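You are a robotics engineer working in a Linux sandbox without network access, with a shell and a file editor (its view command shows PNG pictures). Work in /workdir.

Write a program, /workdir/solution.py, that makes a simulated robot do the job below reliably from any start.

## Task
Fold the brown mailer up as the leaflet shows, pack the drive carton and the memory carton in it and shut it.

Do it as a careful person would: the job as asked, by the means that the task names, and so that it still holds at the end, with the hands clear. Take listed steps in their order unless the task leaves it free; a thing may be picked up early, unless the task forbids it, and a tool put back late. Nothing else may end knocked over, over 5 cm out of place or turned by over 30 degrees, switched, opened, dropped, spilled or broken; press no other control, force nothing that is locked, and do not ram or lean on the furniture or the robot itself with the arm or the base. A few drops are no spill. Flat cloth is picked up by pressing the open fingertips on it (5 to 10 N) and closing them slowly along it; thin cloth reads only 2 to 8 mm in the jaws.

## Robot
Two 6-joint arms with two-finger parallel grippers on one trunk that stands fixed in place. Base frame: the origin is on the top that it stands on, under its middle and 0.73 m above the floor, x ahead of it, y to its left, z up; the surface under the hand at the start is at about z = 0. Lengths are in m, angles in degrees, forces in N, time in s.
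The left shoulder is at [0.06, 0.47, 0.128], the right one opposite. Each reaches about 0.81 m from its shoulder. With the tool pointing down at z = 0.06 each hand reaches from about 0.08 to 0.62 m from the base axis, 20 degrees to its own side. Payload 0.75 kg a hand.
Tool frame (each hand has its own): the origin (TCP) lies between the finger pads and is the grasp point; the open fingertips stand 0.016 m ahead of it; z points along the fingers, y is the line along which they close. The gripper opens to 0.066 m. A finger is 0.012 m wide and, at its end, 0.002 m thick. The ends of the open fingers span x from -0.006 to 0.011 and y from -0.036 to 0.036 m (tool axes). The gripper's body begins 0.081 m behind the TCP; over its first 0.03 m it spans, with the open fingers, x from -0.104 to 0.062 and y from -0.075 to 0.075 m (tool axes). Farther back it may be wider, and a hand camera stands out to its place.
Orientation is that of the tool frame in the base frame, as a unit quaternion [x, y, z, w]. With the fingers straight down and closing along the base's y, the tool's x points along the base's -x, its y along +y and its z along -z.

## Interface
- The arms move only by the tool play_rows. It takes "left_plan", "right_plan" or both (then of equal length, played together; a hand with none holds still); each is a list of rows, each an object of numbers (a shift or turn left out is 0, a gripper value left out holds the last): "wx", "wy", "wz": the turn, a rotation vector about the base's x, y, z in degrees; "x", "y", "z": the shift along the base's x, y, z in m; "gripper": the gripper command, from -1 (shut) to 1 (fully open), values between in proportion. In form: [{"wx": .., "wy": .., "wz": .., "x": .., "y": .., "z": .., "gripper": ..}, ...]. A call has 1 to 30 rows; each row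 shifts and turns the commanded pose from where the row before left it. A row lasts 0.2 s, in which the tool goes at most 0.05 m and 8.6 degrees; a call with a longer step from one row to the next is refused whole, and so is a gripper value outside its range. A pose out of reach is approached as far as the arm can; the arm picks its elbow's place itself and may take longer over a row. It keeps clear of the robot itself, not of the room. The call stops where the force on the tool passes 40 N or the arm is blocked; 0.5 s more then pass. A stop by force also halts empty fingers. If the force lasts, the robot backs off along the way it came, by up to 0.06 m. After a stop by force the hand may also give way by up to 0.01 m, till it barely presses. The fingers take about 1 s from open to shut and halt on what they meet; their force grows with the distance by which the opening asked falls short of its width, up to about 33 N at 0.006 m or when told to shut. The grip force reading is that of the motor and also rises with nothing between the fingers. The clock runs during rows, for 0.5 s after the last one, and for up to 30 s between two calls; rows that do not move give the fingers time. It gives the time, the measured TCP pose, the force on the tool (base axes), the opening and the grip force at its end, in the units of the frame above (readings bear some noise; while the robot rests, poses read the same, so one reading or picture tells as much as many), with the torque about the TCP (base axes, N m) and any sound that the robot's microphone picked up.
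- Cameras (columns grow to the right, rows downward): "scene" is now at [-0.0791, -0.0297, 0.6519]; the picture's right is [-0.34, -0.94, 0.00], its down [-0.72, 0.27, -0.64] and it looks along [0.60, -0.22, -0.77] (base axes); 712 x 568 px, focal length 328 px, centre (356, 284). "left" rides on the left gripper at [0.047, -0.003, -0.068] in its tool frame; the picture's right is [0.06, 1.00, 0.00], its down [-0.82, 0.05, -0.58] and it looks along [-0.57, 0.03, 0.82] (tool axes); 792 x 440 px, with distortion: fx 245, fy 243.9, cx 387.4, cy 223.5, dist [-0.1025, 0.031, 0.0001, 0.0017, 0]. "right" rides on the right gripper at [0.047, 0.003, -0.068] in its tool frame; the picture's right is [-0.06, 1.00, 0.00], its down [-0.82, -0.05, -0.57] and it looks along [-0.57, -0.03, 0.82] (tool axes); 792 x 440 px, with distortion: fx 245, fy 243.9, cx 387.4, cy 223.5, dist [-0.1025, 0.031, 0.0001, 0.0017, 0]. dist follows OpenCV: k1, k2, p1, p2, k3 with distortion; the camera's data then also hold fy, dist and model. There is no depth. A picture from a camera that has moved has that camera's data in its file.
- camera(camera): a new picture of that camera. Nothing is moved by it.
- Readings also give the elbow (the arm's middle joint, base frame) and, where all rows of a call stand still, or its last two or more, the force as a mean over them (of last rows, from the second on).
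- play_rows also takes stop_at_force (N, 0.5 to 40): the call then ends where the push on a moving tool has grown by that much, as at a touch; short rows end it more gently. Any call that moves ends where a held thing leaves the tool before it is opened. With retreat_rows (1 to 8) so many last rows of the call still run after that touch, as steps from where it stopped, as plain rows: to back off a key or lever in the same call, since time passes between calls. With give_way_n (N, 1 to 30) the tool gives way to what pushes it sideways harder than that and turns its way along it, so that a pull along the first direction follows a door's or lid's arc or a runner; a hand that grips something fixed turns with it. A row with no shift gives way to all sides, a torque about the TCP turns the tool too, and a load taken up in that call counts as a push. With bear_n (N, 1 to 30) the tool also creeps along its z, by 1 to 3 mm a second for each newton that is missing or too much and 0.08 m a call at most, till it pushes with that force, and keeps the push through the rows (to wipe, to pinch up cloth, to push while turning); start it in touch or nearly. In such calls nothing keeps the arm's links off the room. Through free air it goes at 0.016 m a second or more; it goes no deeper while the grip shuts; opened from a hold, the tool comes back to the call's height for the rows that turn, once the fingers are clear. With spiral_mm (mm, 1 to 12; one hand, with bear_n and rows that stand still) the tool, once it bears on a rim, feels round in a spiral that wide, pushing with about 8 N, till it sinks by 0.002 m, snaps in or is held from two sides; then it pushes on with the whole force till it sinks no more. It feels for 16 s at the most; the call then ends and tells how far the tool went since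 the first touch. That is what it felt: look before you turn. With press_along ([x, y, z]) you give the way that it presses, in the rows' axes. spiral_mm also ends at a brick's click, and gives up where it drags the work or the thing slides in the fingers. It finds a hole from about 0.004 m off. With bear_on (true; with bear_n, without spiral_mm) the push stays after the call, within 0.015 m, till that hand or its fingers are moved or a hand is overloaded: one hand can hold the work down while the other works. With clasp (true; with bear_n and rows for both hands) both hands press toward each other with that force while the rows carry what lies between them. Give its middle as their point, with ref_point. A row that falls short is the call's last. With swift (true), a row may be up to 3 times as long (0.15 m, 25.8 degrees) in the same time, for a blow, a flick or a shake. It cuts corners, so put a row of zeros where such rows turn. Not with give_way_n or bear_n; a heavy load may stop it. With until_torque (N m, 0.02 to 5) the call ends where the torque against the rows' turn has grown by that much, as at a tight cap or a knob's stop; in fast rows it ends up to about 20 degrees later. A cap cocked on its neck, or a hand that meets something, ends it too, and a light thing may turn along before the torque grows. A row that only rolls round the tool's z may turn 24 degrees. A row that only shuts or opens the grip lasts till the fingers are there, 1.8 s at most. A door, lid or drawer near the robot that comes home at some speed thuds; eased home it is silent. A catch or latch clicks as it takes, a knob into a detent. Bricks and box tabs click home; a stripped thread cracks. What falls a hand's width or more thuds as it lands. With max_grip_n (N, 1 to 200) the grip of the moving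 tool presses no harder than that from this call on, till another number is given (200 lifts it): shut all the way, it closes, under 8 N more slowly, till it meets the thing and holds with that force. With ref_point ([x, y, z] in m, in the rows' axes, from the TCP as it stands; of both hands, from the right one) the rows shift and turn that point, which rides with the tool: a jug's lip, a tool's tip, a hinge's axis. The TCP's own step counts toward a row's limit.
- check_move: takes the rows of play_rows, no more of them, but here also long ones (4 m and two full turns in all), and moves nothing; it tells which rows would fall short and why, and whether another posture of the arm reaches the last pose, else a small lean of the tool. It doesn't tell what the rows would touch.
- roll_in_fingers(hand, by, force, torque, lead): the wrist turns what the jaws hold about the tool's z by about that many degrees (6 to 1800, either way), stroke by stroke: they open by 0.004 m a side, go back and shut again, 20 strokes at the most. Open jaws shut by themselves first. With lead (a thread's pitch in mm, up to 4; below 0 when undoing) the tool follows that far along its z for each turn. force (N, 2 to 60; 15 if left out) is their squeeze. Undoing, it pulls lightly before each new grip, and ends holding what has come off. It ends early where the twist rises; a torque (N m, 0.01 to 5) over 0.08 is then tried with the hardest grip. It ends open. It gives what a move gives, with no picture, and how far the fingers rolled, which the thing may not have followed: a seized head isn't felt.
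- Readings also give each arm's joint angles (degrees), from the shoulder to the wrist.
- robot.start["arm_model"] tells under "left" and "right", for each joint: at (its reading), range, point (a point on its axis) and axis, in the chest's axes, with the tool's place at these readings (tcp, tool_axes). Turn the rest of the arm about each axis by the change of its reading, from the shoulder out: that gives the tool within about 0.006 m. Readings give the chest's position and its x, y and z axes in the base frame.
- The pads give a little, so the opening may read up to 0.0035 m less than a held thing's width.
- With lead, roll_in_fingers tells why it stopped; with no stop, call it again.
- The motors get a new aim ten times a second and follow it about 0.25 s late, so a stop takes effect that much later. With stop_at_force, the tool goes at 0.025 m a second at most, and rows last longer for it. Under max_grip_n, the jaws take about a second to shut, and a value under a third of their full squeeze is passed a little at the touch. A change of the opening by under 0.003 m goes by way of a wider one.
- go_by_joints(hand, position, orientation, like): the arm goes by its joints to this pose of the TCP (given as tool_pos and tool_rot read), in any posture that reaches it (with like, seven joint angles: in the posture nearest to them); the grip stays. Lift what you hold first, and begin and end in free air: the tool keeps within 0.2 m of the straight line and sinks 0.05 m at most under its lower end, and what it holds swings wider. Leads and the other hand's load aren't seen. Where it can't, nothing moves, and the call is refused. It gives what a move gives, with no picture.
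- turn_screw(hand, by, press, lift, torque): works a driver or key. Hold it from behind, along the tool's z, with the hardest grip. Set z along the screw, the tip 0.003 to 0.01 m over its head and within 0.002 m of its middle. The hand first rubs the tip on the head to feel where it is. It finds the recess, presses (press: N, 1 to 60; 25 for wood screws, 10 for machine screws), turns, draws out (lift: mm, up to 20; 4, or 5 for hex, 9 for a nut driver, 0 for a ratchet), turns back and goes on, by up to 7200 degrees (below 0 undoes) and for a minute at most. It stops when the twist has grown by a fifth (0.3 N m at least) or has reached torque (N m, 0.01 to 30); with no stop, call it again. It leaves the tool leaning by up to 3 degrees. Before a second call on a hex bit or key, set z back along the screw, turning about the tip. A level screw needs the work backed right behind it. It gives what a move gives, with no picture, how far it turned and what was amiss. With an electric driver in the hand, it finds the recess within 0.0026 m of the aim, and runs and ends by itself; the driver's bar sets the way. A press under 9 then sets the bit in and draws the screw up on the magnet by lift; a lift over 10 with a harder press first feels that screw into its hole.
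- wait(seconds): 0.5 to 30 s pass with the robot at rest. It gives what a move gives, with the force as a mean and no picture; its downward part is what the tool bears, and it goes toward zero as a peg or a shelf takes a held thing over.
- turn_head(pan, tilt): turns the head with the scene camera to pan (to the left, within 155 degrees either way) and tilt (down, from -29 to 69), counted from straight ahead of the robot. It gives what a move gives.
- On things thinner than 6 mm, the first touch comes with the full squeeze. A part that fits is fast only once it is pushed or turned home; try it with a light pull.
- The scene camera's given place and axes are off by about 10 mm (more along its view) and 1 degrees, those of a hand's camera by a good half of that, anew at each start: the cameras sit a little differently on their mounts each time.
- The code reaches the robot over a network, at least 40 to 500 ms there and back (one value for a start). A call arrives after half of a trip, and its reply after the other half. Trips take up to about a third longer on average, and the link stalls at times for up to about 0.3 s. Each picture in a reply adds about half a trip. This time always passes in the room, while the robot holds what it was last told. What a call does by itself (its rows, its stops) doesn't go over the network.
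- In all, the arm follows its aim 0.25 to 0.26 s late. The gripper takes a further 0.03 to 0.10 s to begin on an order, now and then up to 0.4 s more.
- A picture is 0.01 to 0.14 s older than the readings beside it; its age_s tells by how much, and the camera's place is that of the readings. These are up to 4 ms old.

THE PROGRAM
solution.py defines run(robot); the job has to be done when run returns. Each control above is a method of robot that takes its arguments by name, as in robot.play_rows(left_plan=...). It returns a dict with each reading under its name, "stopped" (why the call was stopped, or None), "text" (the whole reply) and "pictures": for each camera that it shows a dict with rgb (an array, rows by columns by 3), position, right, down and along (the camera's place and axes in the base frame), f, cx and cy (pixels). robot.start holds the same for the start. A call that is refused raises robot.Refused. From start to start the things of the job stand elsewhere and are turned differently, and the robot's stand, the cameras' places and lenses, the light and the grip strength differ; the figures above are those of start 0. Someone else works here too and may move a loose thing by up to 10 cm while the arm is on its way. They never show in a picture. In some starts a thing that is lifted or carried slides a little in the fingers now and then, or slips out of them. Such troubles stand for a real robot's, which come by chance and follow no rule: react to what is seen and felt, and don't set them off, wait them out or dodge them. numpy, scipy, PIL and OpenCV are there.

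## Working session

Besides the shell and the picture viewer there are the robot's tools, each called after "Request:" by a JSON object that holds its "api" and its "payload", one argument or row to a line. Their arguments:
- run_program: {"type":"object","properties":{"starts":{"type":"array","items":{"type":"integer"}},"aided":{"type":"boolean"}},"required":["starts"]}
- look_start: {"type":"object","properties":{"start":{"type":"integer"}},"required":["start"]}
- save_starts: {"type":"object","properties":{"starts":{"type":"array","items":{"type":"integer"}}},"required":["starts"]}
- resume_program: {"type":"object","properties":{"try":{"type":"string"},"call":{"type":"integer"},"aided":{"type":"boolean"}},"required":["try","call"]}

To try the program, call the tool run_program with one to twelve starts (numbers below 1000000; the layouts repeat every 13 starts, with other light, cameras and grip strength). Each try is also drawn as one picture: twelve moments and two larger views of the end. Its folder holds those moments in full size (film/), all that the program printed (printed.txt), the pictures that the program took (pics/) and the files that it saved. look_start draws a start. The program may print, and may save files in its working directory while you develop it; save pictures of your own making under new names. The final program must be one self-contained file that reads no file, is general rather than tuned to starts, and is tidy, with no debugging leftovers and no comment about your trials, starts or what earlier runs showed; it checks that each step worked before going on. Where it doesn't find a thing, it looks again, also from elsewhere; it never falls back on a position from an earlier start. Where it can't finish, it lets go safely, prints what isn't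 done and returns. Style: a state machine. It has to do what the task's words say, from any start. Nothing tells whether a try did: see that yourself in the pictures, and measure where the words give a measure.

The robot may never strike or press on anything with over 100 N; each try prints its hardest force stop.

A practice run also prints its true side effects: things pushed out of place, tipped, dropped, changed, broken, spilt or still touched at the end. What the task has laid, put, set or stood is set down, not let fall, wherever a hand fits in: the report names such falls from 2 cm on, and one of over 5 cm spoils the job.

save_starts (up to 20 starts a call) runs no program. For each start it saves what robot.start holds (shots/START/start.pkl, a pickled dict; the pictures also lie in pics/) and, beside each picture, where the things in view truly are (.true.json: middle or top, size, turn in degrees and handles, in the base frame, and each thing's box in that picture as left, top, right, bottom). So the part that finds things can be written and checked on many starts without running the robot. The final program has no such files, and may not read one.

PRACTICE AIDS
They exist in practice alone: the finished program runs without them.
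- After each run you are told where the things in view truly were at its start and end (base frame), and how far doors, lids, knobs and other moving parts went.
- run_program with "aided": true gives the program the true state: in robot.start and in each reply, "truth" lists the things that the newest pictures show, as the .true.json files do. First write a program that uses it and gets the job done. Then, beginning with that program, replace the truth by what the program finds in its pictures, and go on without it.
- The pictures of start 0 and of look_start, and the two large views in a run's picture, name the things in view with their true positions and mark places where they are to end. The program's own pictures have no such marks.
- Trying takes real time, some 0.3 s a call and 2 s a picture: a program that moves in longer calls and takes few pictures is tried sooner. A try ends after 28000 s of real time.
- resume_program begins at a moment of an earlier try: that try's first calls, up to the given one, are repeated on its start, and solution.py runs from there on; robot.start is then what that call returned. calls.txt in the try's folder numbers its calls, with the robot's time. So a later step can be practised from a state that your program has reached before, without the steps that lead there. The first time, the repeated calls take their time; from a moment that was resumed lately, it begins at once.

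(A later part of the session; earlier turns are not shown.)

Request:
{"api": "run_program", "payload": {
  "starts": [2,3,4,7,9,10,11,6],
  "aided": true
}}

```text
start 2: the program ran to its end; ended at 143 s after 65 calls; force stops 5, the hardest at 51 N; side effects: mailer is still touched; picture: runs/087_start2/film.png
truly, at the start (base frame, m): brown mailer middle [0.324, 0.054, 0.002], turned 74.0 degrees; drive carton middle [0.316, -0.419, 0.013], turned 103.0 degrees; brown mailer inside top [0.32, 0.056, 0.003], turned 74.0 degrees; memory carton middle [0.218, -0.441, 0.013], turned 103.0 degrees; brown mailer left outer wall middle [0.288, -0.071, 0.002], turned to -0.0 degrees (shut 90.0, open 0.0); brown mailer back wall middle [0.236, 0.079, 0.002], turned to -0.0 degrees (shut 90.0, open 0.0); brown mailer left back ear middle [0.205, -0.038, 0.002], turned to 0.0 degrees (shut 90.0, open 0.0); brown mailer left wall top middle [0.279, -0.104, 0.002], turned to 0.0 degrees (shut 90.0, open 0.0); brown mailer front wall middle [0.41, 0.03, 0.002], turned to 0.0 degrees (shut 90.0, open 0.0); brown mailer left front ear middle [0.376, -0.086, 0.002], turned to -0.0 degrees (shut 90.0, open 0.0); brown mailer left inner wall middle [0.269, -0.137, 0.002], turned to 0.0 degrees (shut 90.0, open 0.0); brown mailer lid middle [0.151, 0.104, 0.002], turned to -0.0 degrees (shut 90.0, open 0.0); brown mailer left lid wing middle [0.12, -0.002, 0.002], turned to 0.0 degrees (shut 90.0, open 0.0); brown mailer right outer wall middle [0.359, 0.18, 0.002], turned to -0.0 degrees (shut 90.0, open 0.0); brown mailer right back ear middle [0.271, 0.195, 0.002], turned to 0.0 degrees (shut 90.0, open 0.0); brown mailer right front ear middle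 [0.443, 0.147, 0.002], turned to -0.0 degrees (shut 90.0, open 0.0)
truly, at the end (base frame, m): brown mailer middle [0.262, 0.054, 0.002], turned 104.0 degrees; drive carton middle [0.316, -0.419, 0.013], turned 103.0 degrees; brown mailer inside top [0.258, 0.053, 0.003], turned 104.0 degrees; memory carton middle [0.218, -0.441, 0.013], turned 103.0 degrees; brown mailer right front ear middle [0.32, 0.19, 0.015], turned to 29.7 degrees (shut 90.0, open 0.0); brown mailer back wall middle [0.174, 0.032, 0.002], turned to 0.0 degrees (shut 90.0, open 0.0); brown mailer front wall middle [0.35, 0.076, 0.002], turned to 1.0 degrees (shut 90.0, open 0.0); brown mailer left outer wall middle [0.294, -0.072, 0.002], turned to 0.0 degrees (shut 90.0, open 0.0); brown mailer right outer wall middle [0.23, 0.18, 0.002], turned to 0.1 degrees (shut 90.0, open 0.0); brown mailer right wall top middle [0.222, 0.214, 0.002], turned to 0.7 degrees (shut 90.0, open 0.0); brown mailer left back ear middle [0.205, -0.085, 0.002], turned to 0.1 degrees (shut 90.0, open 0.0); brown mailer left front ear middle [0.378, -0.042, 0.002], turned to 0.0 degrees (shut 90.0, open 0.0); brown mailer left wall top middle [0.302, -0.106, 0.002], turned to 0.5 degrees (shut 90.0, open 0.0); brown mailer right inner wall middle [0.213, 0.247, 0.002], turned to -0.0 degrees (shut 90.0, open 0.0); brown mailer left inner wall middle [0.311, -0.139, 0.002], turned to -0.0 degrees (shut 90.0, open 0.0); brown mailer right back ear middle [0.146, 0.15, 0.002], turned to 0.1 degrees (shut 90.0, open 0.0)
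truly, parts that move: brown mailer left outer wall turns from 90 (shut) to 0 (open) degrees: -0 at the start, -0.1 to 0.5 on the way, 0 at the end; brown mailer back wall turns from 90 (shut) to 0 (open) degrees: -0 at the start, -0 to -0 on the way, 0 at the end; brown mailer left back ear turns from 90 (shut) to 0 (open) degrees: 0 at the start, 0 to 0.1 on the way, 0.1 at the end; brown mailer left wall top turns from 90 (shut) to 0 (open) degrees: 0 at the start, 0 to 1.2 on the way, 0.5 at the end; brown mailer front wall turns from 90 (shut) to 0 (open) degrees: 0 at the start, 0 to 12.4 on the way, 1 at the end; brown mailer left front ear turns from 90 (shut) to 0 (open) degrees: -0 at the start, -0 to -0 on the way, 0 at the end; brown mailer left inner wall turns from 90 (shut) to 0 (open) degrees: 0 at the start, 0 to 0 on the way, -0 at the end; brown mailer lid turns from 90 (shut) to 0 (open) degrees: -0 at the start, -0 to -0 on the way, 0 at the end
raise_front: a hand does not get where it should: stopped in row 4 (left hand): the force on the tool passed its limit at 45 N

start 3: the program ran to its end; ended at 494 s after 235 calls; force stops 0; side effects: none; picture: runs/087_start3/film.png
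truly, at the start (base frame, m): brown mailer middle [0.349, 0.031, 0.002], turned 109.0 degrees; drive carton middle [0.272, -0.437, 0.013], turned 27.0 degrees; brown mailer inside top [0.345, 0.029, 0.003], turned 109.0 degrees; memory carton middle [0.228, -0.347, 0.013], turned 27.0 degrees; order tray middle [0.25, -0.392, 0.006], turned 27.0 degrees; brown mailer right inner wall middle [0.285, 0.219, 0.002], turned to 0.0 degrees (shut 90.0, open 0.0); brown mailer left inner wall middle [0.412, -0.158, 0.002], turned to 0.0 degrees (shut 90.0, open 0.0); brown mailer right front ear middle [0.395, 0.174, 0.002], turned to -0.0 degrees (shut 90.0, open 0.0); brown mailer right wall top middle [0.296, 0.187, 0.002], turned to 0.0 degrees (shut 90.0, open 0.0); brown mailer left wall top middle [0.402, -0.126, 0.002], turned to 0.0 degrees (shut 90.0, open 0.0); brown mailer left back ear middle [0.303, -0.113, 0.002], turned to 0.0 degrees (shut 90.0, open 0.0); brown mailer left outer wall middle [0.39, -0.092, 0.002], turned to -0.0 degrees (shut 90.0, open 0.0); brown mailer left lid wing middle [0.213, -0.131, 0.002], turned to 0.0 degrees (shut 90.0, open 0.0); brown mailer right outer wall middle [0.307, 0.154, 0.002], turned to -0.0 degrees (shut 90.0, open 0.0); brown mailer left front ear middle [0.472, -0.056, 0.002], turned to -0.0 degrees (shut 90.0, open 0.0); brown mailer right back ear middle [0.226, 0.117, 0.002], turned to 0.0 degrees (shut 90.0, open 0.0)
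truly, at the end (base frame, m): brown mailer middle [0.261, -0.009, 0.002], turned 89.0 degrees; drive carton middle [0.261, 0.021, 0.012], turned -1.0 degrees; brown mailer inside top [0.257, -0.009, 0.003], turned 89.0 degrees; memory carton middle [0.228, -0.347, 0.013], turned 27.0 degrees; brown mailer left lid wing middle [0.199, -0.118, 0.123], turned to 1.3 degrees (shut 90.0, open 0.0); brown mailer right lid wing middle [0.203, 0.103, 0.123], turned to 0.4 degrees (shut 90.0, open 0.0); brown mailer left wall top middle [0.259, -0.104, 0.065], turned to 83.6 degrees (shut 90.0, open 0.0); order tray middle [0.25, -0.392, 0.006], turned 27.0 degrees; brown mailer right wall top middle [0.263, 0.086, 0.065], turned to 79.7 degrees (shut 90.0, open 0.0); brown mailer left front ear middle [0.295, -0.105, 0.034], turned to 89.5 degrees (shut 90.0, open 0.0); brown mailer left outer wall middle [0.259, -0.108, 0.033], turned to 89.6 degrees (shut 90.0, open 0.0); brown mailer left inner wall middle [0.259, -0.101, 0.034], turned to 95.7 degrees (shut 90.0, open 0.0); brown mailer right outer wall middle [0.263, 0.089, 0.033], turned to 89.6 degrees (shut 90.0, open 0.0); brown mailer right front ear middle [0.299, 0.085, 0.034], turned to 89.5 degrees (shut 90.0, open 0.0); brown mailer left back ear middle [0.226, -0.104, 0.032], turned to 89.5 degrees (shut 90.0, open 0.0); brown mailer right inner wall middle [0.263, 0.082, 0.035], turned to 99.6 degrees (shut 90.0, open 0.0)
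truly, parts that move: brown mailer right inner wall turns from 90 (shut) to 0 (open) degrees: 0 at the start, 0 to 109.8 on the way, 99.6 at the end; brown mailer left inner wall turns from 90 (shut) to 0 (open) degrees: 0 at the start, -0.1 to 100.3 on the way, 95.7 at the end; brown mailer right front ear turns from 90 (shut) to 0 (open) degrees: -0 at the start, -0.1 to 156.9 on the way, 89.5 at the end; brown mailer right wall top turns from 90 (shut) to 0 (open) degrees: 0 at the start, 0 to 89.4 on the way, 79.7 at the end; brown mailer left wall top turns from 90 (shut) to 0 (open) degrees: 0 at the start, 0 to 99.4 on the way, 83.6 at the end; brown mailer left back ear turns from 90 (shut) to 0 (open) degrees: 0 at the start, 0 to 150.5 on the way, 89.5 at the end; brown mailer left outer wall turns from 90 (shut) to 0 (open) degrees: -0 at the start, -0.2 to 90.4 on the way, 89.6 at the end; brown mailer left lid wing turns from 90 (shut) to 0 (open) degrees: 0 at the start, -0.2 to 1.4 on the way, 1.3 at the end
pack: the memory carton is not seen

start 4: the program ran to its end; ended at 84 s after 30 calls; force stops 3, the hardest at 40 N; side effects: mailer right side is still touched; picture: runs/087_start4/film.png
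truly, at the start (base frame, m): brown mailer middle [0.24, 0.087, 0.002], turned 93.0 degrees; drive carton middle [0.236, -0.3, 0.013], turned -154.0 degrees; brown mailer inside top [0.236, 0.087, 0.003], turned 93.0 degrees; memory carton middle [0.28, -0.39, 0.013], turned -154.0 degrees; brown mailer left front ear middle [0.336, -0.029, 0.002], turned to -0.0 degrees (shut 90.0, open 0.0); brown mailer left outer wall middle [0.247, -0.043, 0.002], turned to -0.0 degrees (shut 90.0, open 0.0); brown mailer left wall top middle [0.249, -0.077, 0.002], turned to 0.0 degrees (shut 90.0, open 0.0); brown mailer front wall middle [0.33, 0.092, 0.002], turned to 0.0 degrees (shut 90.0, open 0.0); brown mailer left inner wall middle [0.251, -0.112, 0.002], turned to 0.0 degrees (shut 90.0, open 0.0); brown mailer left back ear middle [0.158, -0.039, 0.002], turned to 0.0 degrees (shut 90.0, open 0.0); brown mailer back wall middle [0.149, 0.082, 0.002], turned to -0.0 degrees (shut 90.0, open 0.0); brown mailer right front ear middle [0.322, 0.213, 0.002], turned to -0.0 degrees (shut 90.0, open 0.0); brown mailer right outer wall middle [0.232, 0.217, 0.002], turned to -0.0 degrees (shut 90.0, open 0.0); order tray middle [0.258, -0.345, 0.006], turned -154.0 degrees; brown mailer left lid wing middle [0.066, -0.033, 0.002], turned to 0.0 degrees (shut 90.0, open 0.0); brown mailer lid middle [0.061, 0.077, 0.002], turned to -0.0 degrees (shut 90.0, open 0.0)
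truly, at the end (base frame, m): brown mailer middle [0.252, 0.077, 0.002], turned 97.0 degrees; drive carton middle [0.236, -0.3, 0.013], turned -154.0 degrees; brown mailer inside top [0.248, 0.076, 0.003], turned 97.0 degrees; memory carton middle [0.28, -0.39, 0.013], turned -154.0 degrees; brown mailer right outer wall middle [0.235, 0.206, 0.002], turned to -0.0 degrees (shut 90.0, open 0.0); brown mailer left outer wall middle [0.268, -0.052, 0.002], turned to -0.0 degrees (shut 90.0, open 0.0); brown mailer left wall top middle [0.273, -0.087, 0.002], turned to 0.9 degrees (shut 90.0, open 0.0); brown mailer right wall top middle [0.231, 0.24, 0.002], turned to 1.1 degrees (shut 90.0, open 0.0); brown mailer left inner wall middle [0.277, -0.121, 0.002], turned to -0.0 degrees (shut 90.0, open 0.0); brown mailer right inner wall middle [0.227, 0.274, 0.002], turned to 0.0 degrees (shut 90.0, open 0.0); brown mailer right back ear middle [0.148, 0.186, 0.002], turned to 0.1 degrees (shut 90.0, open 0.0); brown mailer left front ear middle [0.356, -0.032, 0.002], turned to 0.0 degrees (shut 90.0, open 0.0); brown mailer right front ear middle [0.325, 0.208, 0.002], turned to 0.1 degrees (shut 90.0, open 0.0); brown mailer left back ear middle [0.179, -0.055, 0.002], turned to 0.0 degrees (shut 90.0, open 0.0); brown mailer back wall middle [0.162, 0.065, 0.002], turned to 0.0 degrees (shut 90.0, open 0.0); brown mailer front wall middle [0.341, 0.088, 0.002], turned to 0.1 degrees (shut 90.0, open 0.0)
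truly, parts that move: brown mailer left front ear turns from 90 (shut) to 0 (open) degrees: -0 at the start, -0 to -0 on the way, 0 at the end; brown mailer left outer wall turns from 90 (shut) to 0 (open) degrees: -0 at the start, -0.1 to -0 on the way, -0 at the end; brown mailer left wall top turns from 90 (shut) to 0 (open) degrees: 0 at the start, 0 to 1.1 on the way, 0.9 at the end; brown mailer front wall turns from 90 (shut) to 0 (open) degrees: 0 at the start, 0 to 0.1 on the way, 0.1 at the end; brown mailer left inner wall turns from 90 (shut) to 0 (open) degrees: 0 at the start, 0 to 0 on the way, -0 at the end; brown mailer left back ear turns from 90 (shut) to 0 (open) degrees: 0 at the start, 0 to 0 on the way, 0 at the end; brown mailer back wall turns from 90 (shut) to 0 (open) degrees: -0 at the start, -0 to -0 on the way, 0 at the end; brown mailer right front ear turns from 90 (shut) to 0 (open) degrees: -0 at the start, -0 to 0.1 on the way, 0.1 at the end
align: a hand does not get where it should: stopped in row 4 (left hand): the force on the tool passed its limit at 40 N

start 7: the program ran to its end; ended at 280 s after 114 calls; force stops 0; side effects: mailer front is still touched; mailer left inner is still touched; picture: runs/087_start7/film.png
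truly, at the start (base frame, m): brown mailer middle [0.337, 0.013, 0.002], turned 102.0 degrees; drive carton middle [0.237, -0.361, 0.013], turned -138.0 degrees; brown mailer inside top [0.333, 0.012, 0.003], turned 102.0 degrees; memory carton middle [0.305, -0.435, 0.013], turned -138.0 degrees; order tray middle [0.271, -0.398, 0.006], turned -138.0 degrees; brown mailer left inner wall middle [0.377, -0.182, 0.002], turned to 0.0 degrees (shut 90.0, open 0.0); brown mailer left wall top middle [0.37, -0.149, 0.002], turned to 0.0 degrees (shut 90.0, open 0.0); brown mailer left outer wall middle [0.363, -0.114, 0.002], turned to -0.0 degrees (shut 90.0, open 0.0); brown mailer left back ear middle [0.274, -0.124, 0.002], turned to 0.0 degrees (shut 90.0, open 0.0); brown mailer right inner wall middle [0.297, 0.208, 0.002], turned to 0.0 degrees (shut 90.0, open 0.0); brown mailer left front ear middle [0.448, -0.088, 0.002], turned to -0.0 degrees (shut 90.0, open 0.0); brown mailer right wall top middle [0.304, 0.174, 0.002], turned to 0.0 degrees (shut 90.0, open 0.0); brown mailer left lid wing middle [0.182, -0.131, 0.002], turned to 0.0 degrees (shut 90.0, open 0.0); brown mailer right front ear middle [0.4, 0.15, 0.002], turned to -0.0 degrees (shut 90.0, open 0.0); brown mailer right outer wall middle [0.311, 0.14, 0.002], turned to -0.0 degrees (shut 90.0, open 0.0)
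truly, at the end (base frame, m): brown mailer middle [0.368, 0.05, 0.06], turned 91.0 degrees; drive carton middle [0.237, -0.361, 0.013], turned -138.0 degrees; brown mailer inside top [0.366, 0.05, 0.056], turned 91.0 degrees; memory carton middle [0.305, -0.435, 0.013], turned -138.0 degrees; brown mailer front wall middle [0.348, 0.049, 0.127], turned to 82.1 degrees (shut 90.0, open 0.0); brown mailer left inner wall middle [0.288, -0.107, 0.073], turned to 1.5 degrees (shut 90.0, open 0.0); brown mailer left wall top middle [0.316, -0.088, 0.068], turned to 1.7 degrees (shut 90.0, open 0.0); brown mailer right front ear middle [0.342, 0.163, 0.109], turned to 44.5 degrees (shut 90.0, open 0.0); brown mailer left outer wall middle [0.344, -0.067, 0.064], turned to 54.3 degrees (shut 90.0, open 0.0); brown mailer left front ear middle [0.342, -0.046, 0.102], turned to 89.1 degrees (shut 90.0, open 0.0); brown mailer right outer wall middle [0.366, 0.18, 0.06], turned to 0.2 degrees (shut 90.0, open 0.0); brown mailer left back ear middle [0.329, -0.05, 0.027], turned to 80.5 degrees (shut 90.0, open 0.0); brown mailer back wall middle [0.327, 0.049, 0.002], turned to 80.7 degrees (shut 90.0, open 0.0); brown mailer right wall top middle [0.366, 0.214, 0.06], turned to 0.5 degrees (shut 90.0, open 0.0); brown mailer left lid wing middle [0.238, -0.062, 0.002], turned to 1.1 degrees (shut 90.0, open 0.0); brown mailer right back ear middle [0.327, 0.17, 0.002], turned to 0.3 degrees (shut 90.0, open 0.0)
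truly, parts that move: brown mailer left inner wall turns from 90 (shut) to 0 (open) degrees: 0 at the start, -0.1 to 3.5 on the way, 1.5 at the end; brown mailer left wall top turns from 90 (shut) to 0 (open) degrees: 0 at the start, 0 to 4.6 on the way, 1.7 at the end; brown mailer left outer wall turns from 90 (shut) to 0 (open) degrees: -0 at the start, -0.2 to 88 on the way, 54.3 at the end; brown mailer left back ear turns from 90 (shut) to 0 (open) degrees: 0 at the start, 0 to 146.8 on the way, 80.5 at the end; brown mailer right inner wall turns from 90 (shut) to 0 (open) degrees: 0 at the start, 0 to 0 on the way, -0 at the end; brown mailer left front ear turns from 90 (shut) to 0 (open) degrees: -0 at the start, -1.7 to 164.7 on the way, 89.1 at the end; brown mailer right wall top turns from 90 (shut) to 0 (open) degrees: 0 at the start, 0 to 1.1 on the way, 0.5 at the end; brown mailer left lid wing turns from 90 (shut) to 0 (open) degrees: 0 at the start, 0 to 1.2 on the way, 1.1 at the end
roll_inner: a hand does not get where it should: out of reach

start 9: the program ran to its end; ended at 91 s after 32 calls; force stops 3, the hardest at 46 N; side effects: mailer right side is still touched; picture: runs/087_start9/film.png
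truly, at the start (base frame, m): brown mailer middle [0.237, 0.065, 0.002], turned 115.0 degrees; drive carton middle [0.278, -0.294, 0.013], turned 156.0 degrees; brown mailer inside top [0.233, 0.064, 0.003], turned 115.0 degrees; memory carton middle [0.237, -0.386, 0.013], turned 156.0 degrees; brown mailer left outer wall middle [0.291, -0.053, 0.002], turned to -0.0 degrees (shut 90.0, open 0.0); brown mailer left wall top middle [0.305, -0.085, 0.002], turned to 0.0 degrees (shut 90.0, open 0.0); brown mailer left front ear middle [0.368, -0.008, 0.002], turned to -0.0 degrees (shut 90.0, open 0.0); brown mailer left inner wall middle [0.32, -0.116, 0.002], turned to 0.0 degrees (shut 90.0, open 0.0); brown mailer left back ear middle [0.206, -0.082, 0.002], turned to 0.0 degrees (shut 90.0, open 0.0); brown mailer front wall middle [0.319, 0.103, 0.002], turned to 0.0 degrees (shut 90.0, open 0.0); brown mailer back wall middle [0.154, 0.028, 0.002], turned to -0.0 degrees (shut 90.0, open 0.0); order tray middle [0.257, -0.34, 0.006], turned 156.0 degrees; brown mailer left lid wing middle [0.119, -0.11, 0.002], turned to 0.0 degrees (shut 90.0, open 0.0); brown mailer lid middle [0.073, -0.01, 0.002], turned to -0.0 degrees (shut 90.0, open 0.0); brown mailer right outer wall middle [0.182, 0.183, 0.002], turned to -0.0 degrees (shut 90.0, open 0.0); brown mailer right front ear middle [0.267, 0.213, 0.002], turned to -0.0 degrees (shut 90.0, open 0.0)
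truly, at the end (base frame, m): brown mailer middle [0.244, 0.061, 0.002], turned 114.0 degrees; drive carton middle [0.278, -0.294, 0.013], turned 156.0 degrees; brown mailer inside top [0.24, 0.059, 0.003], turned 114.0 degrees; memory carton middle [0.237, -0.386, 0.013], turned 156.0 degrees; brown mailer left outer wall middle [0.297, -0.058, 0.002], turned to -0.0 degrees (shut 90.0, open 0.0); brown mailer right outer wall middle [0.191, 0.179, 0.002], turned to -0.0 degrees (shut 90.0, open 0.0); brown mailer right wall top middle [0.176, 0.211, 0.002], turned to 1.2 degrees (shut 90.0, open 0.0); brown mailer left wall top middle [0.311, -0.09, 0.002], turned to 1.0 degrees (shut 90.0, open 0.0); brown mailer right inner wall middle [0.162, 0.242, 0.002], turned to 0.0 degrees (shut 90.0, open 0.0); brown mailer left inner wall middle [0.325, -0.121, 0.002], turned to -0.0 degrees (shut 90.0, open 0.0); brown mailer right front ear middle [0.276, 0.208, 0.002], turned to 0.0 degrees (shut 90.0, open 0.0); brown mailer left back ear middle [0.212, -0.086, 0.002], turned to 0.0 degrees (shut 90.0, open 0.0); brown mailer left front ear middle [0.375, -0.013, 0.002], turned to 0.0 degrees (shut 90.0, open 0.0); brown mailer right back ear middle [0.113, 0.135, 0.002], turned to 0.0 degrees (shut 90.0, open 0.0); brown mailer back wall middle [0.161, 0.024, 0.002], turned to 0.0 degrees (shut 90.0, open 0.0); brown mailer front wall middle [0.326, 0.098, 0.002], turned to 0.1 degrees (shut 90.0, open 0.0)
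truly, parts that move: brown mailer left outer wall turns from 90 (shut) to 0 (open) degrees: -0 at the start, -0.1 to -0 on the way, -0 at the end; brown mailer left wall top turns from 90 (shut) to 0 (open) degrees: 0 at the start, 0 to 1 on the way, 1 at the end; brown mailer left front ear turns from 90 (shut) to 0 (open) degrees: -0 at the start, -0 to -0 on the way, 0 at the end; brown mailer left inner wall turns from 90 (shut) to 0 (open) degrees: 0 at the start, 0 to 0 on the way, -0 at the end; brown mailer left back ear turns from 90 (shut) to 0 (open) degrees: 0 at the start, 0 to 0 on the way, 0 at the end; brown mailer front wall turns from 90 (shut) to 0 (open) degrees: 0 at the start, 0 to 0.1 on the way, 0.1 at the end; brown mailer back wall turns from 90 (shut) to 0 (open) degrees: -0 at the start, -0 to -0 on the way, 0 at the end; brown mailer left lid wing turns from 90 (shut) to 0 (open) degrees: 0 at the start, 0 to 0 on the way, 0 at the end
align: a hand does not get where it should: stopped in row 4 (left hand): the force on the tool passed its limit at 40 N

start 10: the program ran to its end; ended at 620 s after 317 calls; force stops 0; side effects: none; picture: runs/087_start10/film.png
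truly, at the start (base frame, m): brown mailer middle [0.331, 0.054, 0.002], turned 88.0 degrees; drive carton middle [0.14, -0.302, 0.013], turned -94.0 degrees; brown mailer inside top [0.327, 0.054, 0.003], turned 88.0 degrees; memory carton middle [0.24, -0.309, 0.013], turned -94.0 degrees; brown mailer front wall middle [0.422, 0.05, 0.002], turned to -0.0 degrees (shut 90.0, open 0.0); brown mailer back wall middle [0.241, 0.058, 0.002], turned to -0.0 degrees (shut 90.0, open 0.0); brown mailer right outer wall middle [0.337, 0.184, 0.002], turned to -0.0 degrees (shut 90.0, open 0.0); brown mailer left outer wall middle [0.326, -0.076, 0.002], turned to -0.0 degrees (shut 90.0, open 0.0); brown mailer right front ear middle [0.426, 0.171, 0.002], turned to -0.0 degrees (shut 90.0, open 0.0); brown mailer left front ear middle [0.415, -0.071, 0.002], turned to -0.0 degrees (shut 90.0, open 0.0); brown mailer right back ear middle [0.248, 0.179, 0.002], turned to 0.0 degrees (shut 90.0, open 0.0); brown mailer left back ear middle [0.237, -0.063, 0.002], turned to 0.0 degrees (shut 90.0, open 0.0); brown mailer right wall top middle [0.339, 0.219, 0.002], turned to 0.0 degrees (shut 90.0, open 0.0); brown mailer left wall top middle [0.324, -0.111, 0.002], turned to 0.0 degrees (shut 90.0, open 0.0); brown mailer lid middle [0.152, 0.062, 0.002], turned to -0.0 degrees (shut 90.0, open 0.0); brown mailer left inner wall middle [0.323, -0.145, 0.002], turned to 0.0 degrees (shut 90.0, open 0.0)
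truly, at the end (base frame, m): brown mailer middle [0.229, 0.013, 0.002], turned 79.0 degrees; drive carton middle [0.238, 0.043, 0.012], turned 169.0 degrees; memory carton middle [0.222, -0.023, 0.012], turned 169.0 degrees; order tray middle [0.19, -0.306, 0.006], turned -94.0 degrees; brown mailer right wall top middle [0.248, 0.106, 0.065], turned to 80.2 degrees (shut 90.0, open 0.0); brown mailer right lid wing middle [0.25, 0.098, 0.055], turned to 88.7 degrees (shut 90.0, open 0.0); brown mailer right outer wall middle [0.248, 0.109, 0.033], turned to 89.6 degrees (shut 90.0, open 0.0); brown mailer right inner wall middle [0.247, 0.102, 0.035], turned to 99.1 degrees (shut 90.0, open 0.0); brown mailer right front ear middle [0.283, 0.099, 0.035], turned to 89.7 degrees (shut 90.0, open 0.0); brown mailer right back ear middle [0.216, 0.112, 0.031], turned to 89.5 degrees (shut 90.0, open 0.0); brown mailer left wall top middle [0.21, -0.081, 0.065], turned to 82.4 degrees (shut 90.0, open 0.0); brown mailer left front ear middle [0.246, -0.088, 0.035], turned to 89.9 degrees (shut 90.0, open 0.0); brown mailer left lid wing middle [0.216, -0.074, 0.055], turned to 88.7 degrees (shut 90.0, open 0.0); brown mailer left outer wall middle [0.209, -0.084, 0.033], turned to 89.6 degrees (shut 90.0, open 0.0); brown mailer left inner wall middle [0.211, -0.077, 0.034], turned to 96.9 degrees (shut 90.0, open 0.0); brown mailer left back ear middle [0.179, -0.074, 0.031], turned to 89.5 degrees (shut 90.0, open 0.0)
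truly, parts that move: brown mailer front wall turns from 90 (shut) to 0 (open) degrees: -0 at the start, -0 to 92.1 on the way, 83.4 at the end; brown mailer back wall turns from 90 (shut) to 0 (open) degrees: -0 at the start, -0.1 to 130.7 on the way, 91.2 at the end; brown mailer right outer wall turns from 90 (shut) to 0 (open) degrees: -0 at the start, -6.9 to 90.5 on the way, 89.6 at the end; brown mailer left outer wall turns from 90 (shut) to 0 (open) degrees: -0 at the start, -0.1 to 90.4 on the way, 89.6 at the end; brown mailer right front ear turns from 90 (shut) to 0 (open) degrees: -0 at the start, -0.1 to 151.1 on the way, 89.7 at the end; brown mailer left front ear turns from 90 (shut) to 0 (open) degrees: -0 at the start, -0 to 164.6 on the way, 89.9 at the end; brown mailer right back ear turns from 90 (shut) to 0 (open) degrees: 0 at the start, 0 to 163.5 on the way, 89.5 at the end; brown mailer left back ear turns from 90 (shut) to 0 (open) degrees: 0 at the start, 0 to 148.4 on the way, 89.5 at the end

start 11: the program ran to its end; ended at 267 s after 104 calls; force stops 0; side effects: mailer front is still touched; picture: runs/087_start11/film.png
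truly, at the start (base frame, m): brown mailer middle [0.255, 0.075, 0.002], turned 70.0 degrees; drive carton middle [0.23, -0.284, 0.013], turned -150.0 degrees; brown mailer inside top [0.251, 0.076, 0.003], turned 70.0 degrees; memory carton middle [0.28, -0.371, 0.013], turned -150.0 degrees; brown mailer front wall middle [0.34, 0.044, 0.002], turned to 0.0 degrees (shut 90.0, open 0.0); brown mailer right front ear middle [0.381, 0.158, 0.002], turned to -0.0 degrees (shut 90.0, open 0.0); brown mailer left front ear middle [0.297, -0.07, 0.002], turned to -0.0 degrees (shut 90.0, open 0.0); brown mailer right outer wall middle [0.3, 0.197, 0.002], turned to -0.0 degrees (shut 90.0, open 0.0); brown mailer left outer wall middle [0.21, -0.047, 0.002], turned to -0.0 degrees (shut 90.0, open 0.0); brown mailer right wall top middle [0.312, 0.23, 0.002], turned to 0.0 degrees (shut 90.0, open 0.0); brown mailer back wall middle [0.17, 0.106, 0.002], turned to -0.0 degrees (shut 90.0, open 0.0); brown mailer left wall top middle [0.198, -0.08, 0.002], turned to 0.0 degrees (shut 90.0, open 0.0); brown mailer right inner wall middle [0.324, 0.262, 0.002], turned to 0.0 degrees (shut 90.0, open 0.0); brown mailer right back ear middle [0.213, 0.22, 0.002], turned to 0.0 degrees (shut 90.0, open 0.0); order tray middle [0.255, -0.328, 0.006], turned -150.0 degrees; brown mailer left back ear middle [0.129, -0.008, 0.002], turned to 0.0 degrees (shut 90.0, open 0.0)
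truly, at the end (base frame, m): brown mailer middle [0.331, 0.055, 0.057], turned 90.0 degrees; drive carton middle [0.23, -0.284, 0.013], turned -150.0 degrees; brown mailer inside top [0.328, 0.055, 0.053], turned 90.0 degrees; memory carton middle [0.28, -0.371, 0.013], turned -150.0 degrees; brown mailer front wall middle [0.322, 0.055, 0.122], turned to 92.3 degrees (shut 90.0, open 0.0); brown mailer right front ear middle [0.318, 0.169, 0.104], turned to 43.2 degrees (shut 90.0, open 0.0); brown mailer left inner wall middle [0.329, -0.144, 0.057], turned to -0.1 degrees (shut 90.0, open 0.0); brown mailer right outer wall middle [0.33, 0.185, 0.057], turned to 0.9 degrees (shut 90.0, open 0.0); brown mailer left wall top middle [0.33, -0.11, 0.057], turned to 0.2 degrees (shut 90.0, open 0.0); brown mailer back wall middle [0.277, 0.055, 0.002], turned to 68.6 degrees (shut 90.0, open 0.0); brown mailer left outer wall middle [0.33, -0.075, 0.057], turned to 0.8 degrees (shut 90.0, open 0.0); brown mailer right wall top middle [0.33, 0.22, 0.057], turned to 0.4 degrees (shut 90.0, open 0.0); brown mailer left front ear middle [0.315, -0.04, 0.097], turned to 89.3 degrees (shut 90.0, open 0.0); brown mailer right back ear middle [0.279, 0.176, 0.002], turned to 0.3 degrees (shut 90.0, open 0.0); brown mailer right inner wall middle [0.329, 0.254, 0.057], turned to -0.1 degrees (shut 90.0, open 0.0); brown mailer lid middle [0.189, 0.055, 0.002], turned to 0.2 degrees (shut 90.0, open 0.0)
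truly, parts that move: brown mailer front wall turns from 90 (shut) to 0 (open) degrees: 0 at the start, 0 to 92.3 on the way, 92.3 at the end; brown mailer right front ear turns from 90 (shut) to 0 (open) degrees: -0 at the start, -0 to 79.6 on the way, 43.2 at the end; brown mailer left front ear turns from 90 (shut) to 0 (open) degrees: -0 at the start, -0 to 164.2 on the way, 89.3 at the end; brown mailer right outer wall turns from 90 (shut) to 0 (open) degrees: -0 at the start, -0.4 to 0.9 on the way, 0.9 at the end; brown mailer left outer wall turns from 90 (shut) to 0 (open) degrees: -0 at the start, -0.2 to 0.9 on the way, 0.8 at the end; brown mailer right wall top turns from 90 (shut) to 0 (open) degrees: 0 at the start, 0 to 1.4 on the way, 0.4 at the end; brown mailer back wall turns from 90 (shut) to 0 (open) degrees: -0 at the start, -0.1 to 127.6 on the way, 68.6 at the end; brown mailer left wall top turns from 90 (shut) to 0 (open) degrees: 0 at the start, 0 to 1.1 on the way, 0.2 at the end
lay_back: the mailer does not tip onto its back wall

start 6: the program ran to its end; ended at 464 s after 213 calls; force stops 0; side effects: none; picture: runs/087_start6/film.png
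truly, at the start (base frame, m): brown mailer middle [0.252, 0.035, 0.002], turned 128.0 degrees; drive carton middle [0.238, -0.41, 0.013], turned 0.0 degrees; brown mailer inside top [0.249, 0.033, 0.003], turned 128.0 degrees; memory carton middle [0.238, -0.31, 0.013], turned 0.0 degrees; order tray middle [0.238, -0.36, 0.006], turned 0.0 degrees; brown mailer left lid wing middle [0.18, -0.163, 0.002], turned to 0.0 degrees (shut 90.0, open 0.0); brown mailer left inner wall middle [0.376, -0.121, 0.002], turned to 0.0 degrees (shut 90.0, open 0.0); brown mailer left back ear middle [0.258, -0.115, 0.002], turned to 0.0 degrees (shut 90.0, open 0.0); brown mailer left wall top middle [0.355, -0.094, 0.002], turned to 0.0 degrees (shut 90.0, open 0.0); brown mailer left outer wall middle [0.333, -0.067, 0.002], turned to -0.0 degrees (shut 90.0, open 0.0); brown mailer right front ear middle [0.247, 0.185, 0.002], turned to -0.0 degrees (shut 90.0, open 0.0); brown mailer lid middle [0.112, -0.077, 0.002], turned to -0.0 degrees (shut 90.0, open 0.0); brown mailer tuck flap middle [0.045, -0.13, 0.002], turned to -0.0 degrees (shut 90.0, open 0.0); brown mailer back wall middle [0.181, -0.021, 0.002], turned to -0.0 degrees (shut 90.0, open 0.0); brown mailer left front ear middle [0.398, -0.004, 0.002], turned to -0.0 degrees (shut 90.0, open 0.0)
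truly, at the end (base frame, m): brown mailer middle [0.254, -0.005, 0.002], turned 90.0 degrees; drive carton middle [0.256, 0.029, 0.012], turned -1.0 degrees; memory carton middle [0.238, -0.31, 0.013], turned 0.0 degrees; brown mailer left lid wing middle [0.195, -0.115, 0.123], turned to 0.9 degrees (shut 90.0, open 0.0); brown mailer right lid wing middle [0.196, 0.106, 0.123], turned to 1.3 degrees (shut 90.0, open 0.0); order tray middle [0.238, -0.36, 0.006], turned 0.0 degrees; brown mailer left wall top middle [0.254, -0.1, 0.065], turned to 81.1 degrees (shut 90.0, open 0.0); brown mailer right wall top middle [0.255, 0.09, 0.065], turned to 79.2 degrees (shut 90.0, open 0.0); brown mailer left front ear middle [0.29, -0.1, 0.034], turned to 89.5 degrees (shut 90.0, open 0.0); brown mailer left outer wall middle [0.254, -0.103, 0.033], turned to 89.6 degrees (shut 90.0, open 0.0); brown mailer left inner wall middle [0.254, -0.096, 0.035], turned to 98.2 degrees (shut 90.0, open 0.0); brown mailer right outer wall middle [0.255, 0.094, 0.033], turned to 89.6 degrees (shut 90.0, open 0.0); brown mailer right front ear middle [0.291, 0.09, 0.034], turned to 89.5 degrees (shut 90.0, open 0.0); brown mailer left back ear middle [0.221, -0.1, 0.032], turned to 89.5 degrees (shut 90.0, open 0.0); brown mailer right inner wall middle [0.255, 0.087, 0.035], turned to 100.0 degrees (shut 90.0, open 0.0); brown mailer right back ear middle [0.222, 0.091, 0.032], turned to 89.5 degrees (shut 90.0, open 0.0)
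truly, parts that move: brown mailer left lid wing turns from 90 (shut) to 0 (open) degrees: 0 at the start, 0 to 1.1 on the way, 0.9 at the end; brown mailer left inner wall turns from 90 (shut) to 0 (open) degrees: 0 at the start, 0 to 111.2 on the way, 98.2 at the end; brown mailer left back ear turns from 90 (shut) to 0 (open) degrees: 0 at the start, -2.6 to 143.4 on the way, 89.5 at the end; brown mailer left wall top turns from 90 (shut) to 0 (open) degrees: 0 at the start, 0 to 96 on the way, 81.1 at the end; brown mailer left outer wall turns from 90 (shut) to 0 (open) degrees: -0 at the start, -0.5 to 90.4 on the way, 89.6 at the end; brown mailer right front ear turns from 90 (shut) to 0 (open) degrees: -0 at the start, -0.1 to 153.8 on the way, 89.5 at the end; brown mailer lid turns from 90 (shut) to 0 (open) degrees: -0 at the start, -0.5 to 10.3 on the way, -0.5 at the end; brown mailer tuck flap turns from 90 (shut) to 0 (open) degrees: -0 at the start, -0 to -0 on the way, -0 at the end
pack: the memory carton is not seen
```

```bash
cd /workdir; for s in 2 4 9; do echo "--- $s"; grep -v '^[0-9]* mv survey' runs/087_start$s/log.txt | cut -c1-260 | tail -32; done
```

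```text
--- 2
30 mv align+16 L[  0 141  24] e[ 0  1 -1] F[-6  9  1] o0.1 R[   0 -140   27] e[0 0 2] F[ -8 -11  -3] o0.1
31 look align+16 fit 1.18 (270 79 y11.4 t0 l0 r0) err [ 1 -1  0] [0 0 0]
32 !! align+19 stopped in row 6 (left hand): the force on the tool passed its limit at 47 N  [] [-1.9  1.1  0.3] [-4.  -6.5 -0.5]
33 mv align+19 L[ -1 140   6] e[ 1 -3 -1] F[ 0  8 34] o0.2 R[   4 -136    5] e[ 4  4 12] F[-12 -14   9] o0.1
34 !! align+20 stopped in row 3 (left hand): the force on the tool passed its limit at 51 N  [] [-3.2 17.  33.2] [ -6.5 -12.6  -0.7]
35 mv align+20 L[-31 127  17] e[ 2  1 -8] F[  0   0 -11] o0.2 R[  -6 -149   25] e[6 5 0] F[ -1  -1 -10] o0.1
36 look align+22 fit 1.15 (257 56 y15.6 t0 l0 r0) err [1 0 0] [0 0 0]
36 == lift_ear clock 89
37 mv lift_ear+5 L[ 91 169  79] e[ 1 -1 -1] F[-9  7 -2] o66.0 R[-43 -61  57] e[-3 -1 -3] F[14 12 -4] o0.1
38 mv lift_ear+7 L[ 95 129  64] e[-1  2  0] F[-11   9  -1] o66.0 R[-34  40  36] e[1 0 6] F[-11 -15   1] o0.1
42 mv lift_ear+9 L[ 96 124  27] e[ 2 -3  1] F[-2  1 -6] o66.0 R[-32  52  20] e[1 2 0] F[ -7 -11   2] o0.1
43 look lift_ear+9 fit 1.12 (256 56 y15.5 t0 l0 r0) err [1 0 0] [0 0 0]
44 mv lift_ear+13 L[ 95 127  18] e[ 1  1 12] F[ 4  3 33] o64.2 R[-32  50   4] e[ 1  5 19] F[ 3  5 20] o0.1
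45 mv lift_ear+14 L[ 89 119  18] e[25 11  9] F[25  7 12] o66.1
46 mv lift_ear+15 L[ 60 100  52] e[ 0  2 -2] F[ -1   0 -10] o66.0
47 mv lift_ear+17 L[101 133  48] e[-2  1 -1] F[-2  1  2] o66.0 R[-34  41  11] e[-1 -4 -9] F[-2 -1 -9] o0.1
49 look lift_ear+19 fit 1.12 (257 54 y15.2 t0 l0 r0) err [0 0 0] [0 0 0] l.fe=0/-1
50 mv lift_ear+9 L[ 93 127  26] e[-1  1  0] F[ 2 -1  6] o66.0 R[-33  51  21] e[0 1 1] F[-2 -3 -9] o0.1
51 look lift_ear+9 fit 1.12 (258 53 y15.1 t0 l0 r0) err [ 1 -1  0] [0 0 0]
52 mv lift_ear+13 L[ 93 127  19] e[-1  1 13] F[ 0  8 35] o63.6 R[-33  50   4] e[ 0  5 19] F[ 1  1 15] o0.1
53 mv lift_ear+14 L[ 88 119  18] e[23 10  9] F[18 12 14] o66.1
54 mv lift_ear+15 L[ 80 100  58] e[20  2  4] F[12  5 -3] o66.1
55 mv lift_ear+17 L[103 132  48] e[ 1  1 -1] F[-11  10  -1] o66.1 R[-33  46  18] e[ 0  1 -2] F[-2 -1 -9] o0.1
57 look lift_ear+19 fit 1.11 (254 52 y14.6 t0 l0 r0) err [ 0 -1  0] [0 0 0] l.fe=30/27
57 == raise_front clock 126
61 mv raise_front+9 L[107 132  27] e[2 1 3] F[ 1 14 21] o65.4 R[ -3 -16  18] e[-3 -1 -2] F[2 2 6] o0.1
62 mv raise_front+11 R[  3 -14   4] e[ 3  6 19] F[ 3  0 22] o0.1
63 !! raise_front+12 stopped in row 3 (left hand): the force on the tool passed its limit at 40 N  [] [-6.1 11.8 14.2] [-3.8 -5.9 -0.9]
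64 !! raise_front+12 stopped in row 3 (left hand): the force on the tool passed its limit at 45 N  [] [-6.  12.1 11.4] [-4.2 -6.4 -1.3]
65 !! raise_front+12 stopped in row 4 (left hand): the force on the tool passed its limit at 45 N  [] [-2.  -0.1 -1.2] [-4.4 -6.8  0.1]
PRINT raise_front: a hand does not get where it should: stopped in row 4 (left hand): the force on the tool passed its limit at 45 N
65 == end clock 142
--- 4
0 == survey clock 0
cal [-0.3  0.  -0.6  1.7  0.3 -1.7] [-1.1 -0.6  0.7  2.1  0.1  1. ] (241 85 y3.1 t0 l0 r0) (240 87 y3.4 t0 l0 r-0)
22 == align clock 48
23 look align+11 fit 1.19 (241 85 y3.1 t0 l0 r0) err [0 0 0] [0 0 0]
25 mv align+16 L[  1 138  25] e[ 1 -2  0] F[-5 11  1] o0.0 R[   1 -139   24] e[ 1  1 -1] F[ -6 -13   0] o0.1
26 look align+16 fit 1.21 (240 85 y3.0 t0 l0 r0) err [0 0 0] [0 0 0]
27 mv align+19 L[ -2 142   5] e[-2  2  6] F[-4  9 34] o0.0 R[   0 -141    5] e[ 0 -1 11] F[-1 -3 29] o0.1
28 !! align+20 stopped in row 5 (left hand): the force on the tool passed its limit at 40 N  [] [ 1.5 -3.1 -1.3] [6.3 3.1 1.2]
29 !! align+20 stopped in row 4 (left hand): the force on the tool passed its limit at 40 N  [] [-0.1 -2.6  0.1] [5.  2.5 2.6]
30 !! align+20 stopped in row 4 (left hand): the force on the tool passed its limit at 40 N  [] [-2.8  3.6  2.1] [-3.3 -6.3  0.4]
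PRINT align: a hand does not get where it should: stopped in row 4 (left hand): the force on the tool passed its limit at 40 N
30 == end clock 84
--- 9
0 == survey clock 0
cal [ 0.3 -0.1  0.1 -0.2  0.1  1.5] [-0.7 -0.6  0.3  1.7  0.9  0.5] (234 66 y24.5 t0 l0 r0) (237 65 y24.8 t0 l0 r-0)
22 == align clock 52
23 look align+11 fit 1.15 (234 66 y24.5 t0 l0 r0) err [0 0 0] [0 0 0]
27 mv align+16 L[  0 136  29] e[ 0 -4  4] F[ -1  -1 -11] o0.2 R[   1 -139   25] e[1 1 0] F[-7 -5 -2] o0.0
28 look align+16 fit 1.14 (234 66 y24.6 t0 l0 r0) err [0 0 0] [0 0 0]
29 mv align+19 L[  0 145   4] e[0 5 5] F[ 0 10 39] o0.2 R[  -2 -140    6] e[-2  0 13] F[-3 -4 30] o0.0
30 !! align+20 stopped in row 3 (left hand): the force on the tool passed its limit at 46 N  [] [  8.4 -10.4   3. ] [-4.1 -6.8 -1.1]
31 !! align+20 stopped in row 4 (left hand): the force on the tool passed its limit at 40 N  [] [ 7.2 -6.9  5.5] [-1.9 -4.   0.2]
32 !! align+20 stopped in row 4 (left hand): the force on the tool passed its limit at 40 N  [] [ 4.1 -4.5  7.1] [-2.9 -6.1 -1.1]
PRINT align: a hand does not get where it should: stopped in row 4 (left hand): the force on the tool passed its limit at 40 N
32 == end clock 91
```

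```bash
cd /workdir; for s in 7 11; do echo "--- $s"; grep -v '^[0-9]* mv survey' runs/087_start$s/log.txt | cut -c1-230 | awk '/== raise_back/{p=1} p' | grep -v push_ear | tail -42; done
```

```text
--- 7
70 == raise_back clock 170
71 mv raise_back+3 L[164   7  17] e[-3 -3  1] r[0 0 0] F[-12  12   3] o2.1/30
72 look raise_back+4 fit 1.13 (357 55 y4.3 t0 l0 r-0) err [0 0 0] [0 0 0]
75 mv raise_back+6 R[-112  -78   22] e[2 2 2] F[ 0  0 -8] o0.1
76 mv raise_back+7 R[-110  -79    7] e[ 2  3 19] F[-6 -7 24] o0.1
77 mv raise_back+8 L[ 28  51 101] e[ 9  4 -4] r[0 0 1] F[15 -9  1] o1.9/30
78 mv raise_back+9 L[36 48 93] e[11  0  1] r[-1 -1  1] F[10 -8 -2] o1.9/30
79 mv raise_back+10 L[72 47 -2] e[15  0 -8] r[ 0 -2  1] F[22  9 -2] o2.4/30
80 mv raise_back+11 R[  42 -230   88] e[5 0 3] F[-4 12 -3] o0.1
81 mv raise_back+13 L[50 42 65] e[ 6 -5  3] r[-2 -1  0] F[ 9 -4  0] o1.9/30
82 mv raise_back+14 L[   5   42 -123] e[ 2 -3 -1] r[0 0 1] F[ 2 10  9] o1.8/30
83 mv raise_back+15 L[ 15  45 -96] e[ 2 -3  1] r[0 1 1] F[-3 10 13] o1.8/30
84 mv raise_back+16 L[-7 46 18] e[ 3 -2  3] r[-1  0  1] F[ 13 -11   3] o1.8/30
85 look raise_back+17 fit 1.03 (306 57 y1.5 t0 l1 r-0) err [1 0 1] [0 0 0] B=53/53
85 == fold_ears clock 208
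98 mv fold_ears+7 R[   3 -205   77] e[3 0 2] F[ 4  3 -7] o66.1
100 look fold_ears+8 fit 1.11 (302 57 y1.1 t0 l1 r-0) err [ 0 -1  1] [0 0 0] B=44/43 r.fe=89/78 r.be=78/78
101 mv fold_ears+12 R[  38 -252  117] e[-2 -2 -3] F[12  9 -1] o0.0
101 == lay_back clock 244
102 mv lay_back+3 L[106  43  96] e[-2 -3 -5] r[ 0  1 -1] F[ 11 -10  -1] o2.0/30
103 mv lay_back+4 L[33 40 79] e[-5 -3 -1] r[-1  1 -1] F[ 7 -2  3] o2.0/30
104 mv lay_back+5 L[53 40 14] e[ 6 -4  2] r[-2  0  0] F[12 -2  0] o2.0/30
105 look lay_back+6 fit 1.17 (416 56 y1.5 t89 l0 r0) err [ 2  0 -2] [0 2 0] F=76/77 B=91/88
106 mv lay_back+8 L[62 43 19] e[10 -5  1] r[-2 -1  0] F[15 -3 -1] o2.0/30
107 mv lay_back+9 L[64 42 -1] e[11 -5  0] r[-1 -1  1] F[-1  5  1] o2.0/30
108 mv lay_back+9 L[62 41 17] e[17 -6  2] r[-2 -2  1] F[18 -5  0] o2.0/30
109 look lay_back+9 fit 1.20 (416 55 y1.4 t80 l-0 r0) err [-1 -1 -1] [0 0 0] F=81/81 B=80/79
109 == raise_side clock 260
110 mv raise_side+9 R[  33 -197  -26] e[-2  3 -1] F[ 5  0 -2] o0.0
111 mv raise_side+11 R[  37 -104   87] e[0 3 1] F[ -1 -11   9] o0.0
112 mv raise_side+13 R[  30 -176   71] e[-5 -1  1] F[ -1  10 -11] o0.0
113 look raise_side+14 fit 1.16 (416 56 y1.6 t80 l-0 r0) err [ 0 -1 -1] [0 1 0] r.S=44/44
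113 == roll_inner clock 271
114 !! roll_inner+6  ['right hand out of reach, approached as far as the arm can: row 16 (row']
114 mv roll_inner+6 R[   1 -192   48] e[0 0 0] F[ 0  8 -7] o49.3
PRINT roll_inner: a hand does not get where it should: out of reach
114 == end clock 280
--- 11
73 == raise_back clock 182
74 mv raise_back+3 L[149  16  34] e[-4 -9 18] r[-1  0  0] F[-12   9  13] o1.8/33
75 look raise_back+4 fit 1.13 (351 54 y3.9 t1 l0 r-0) err [-1  0  0] [ 0 -1  0] F=88/90
77 mv raise_back+6 R[-114  -79   17] e[ 0  1 -3] F[ 2 13 -8] o0.1
78 mv raise_back+7 R[-111  -79    8] e[ 1  3 20] F[-5 -4 24] o0.1
79 mv raise_back+8 L[ 28  53 107] e[7 2 3] r[-1  0  1] F[ 16 -10  -4] o2.1/33
80 mv raise_back+9 L[ 40  47 106] e[14 -4 15] r[-3  0  1] F[12 -5 -1] o2.6/33
81 mv raise_back+10 L[84 47  5] e[26 -4 -1] r[-2 -1  3] F[23  8 -4] o2.7/33
82 mv raise_back+11 R[  38 -232   87] e[ 2 -2  1] F[-4 14 -4] o0.1
83 mv raise_back+13 L[57 42 76] e[12 -9 15] r[-5  1  2] F[ 9 -4  2] o2.5/33
84 mv raise_back+14 L[  12   42 -135] e[12 -8 -7] r[ 1 -1  2] F[5 9 6] o1.9/33
85 mv raise_back+15 L[ 32  44 -90] e[19 -7  8] r[ 0 -1  2] F[ 6 12 19] o2.2/33
86 mv raise_back+16 L[ 0 49 34] e[ 9 -3 20] r[-2 -3  1] F[14 -9 11] o2.0/33
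87 look raise_back+17 fit 1.07 (313 61 y0.1 t0 l0 r-0) err [0 1 0] [0 0 0] F=92/92 B=52/51
87 == fold_ears clock 222
97 mv fold_ears+7 R[   4 -205   76] e[4 0 1] F[  0  -1 -11] o65.7
99 look fold_ears+8 fit 1.16 (311 62 y0.4 t1 l1 r-0) err [0 1 1] [ 0 -1  0] B=47/46 r.fe=89/78 r.be=80/78
100 mv fold_ears+12 R[  37 -251  118] e[-3 -1 -2] F[13 11 -1] o0.1
100 == lay_back clock 258
101 mv lay_back+3 L[ 88  36 101] e[-4 -5  4] r[-1  0 -1] F[ 12 -12   0] o2.0/33
102 mv lay_back+4 L[21 34 87] e[-10  -8  12] r[-3  3 -3] F[ 7 -2  4] o2.1/33
103 mv lay_back+5 L[53 34 25] e[14 -9 12] r[-4  2  1] F[16 -1  0] o2.0/33
104 look lay_back+6 fit 1.12 (375 49 y-0.5 t70 l0 r0) err [-1 -1  2] [ 0 -1  0] B=69/69
PRINT lay_back: the mailer does not tip onto its back wall
104 == end clock 266
```

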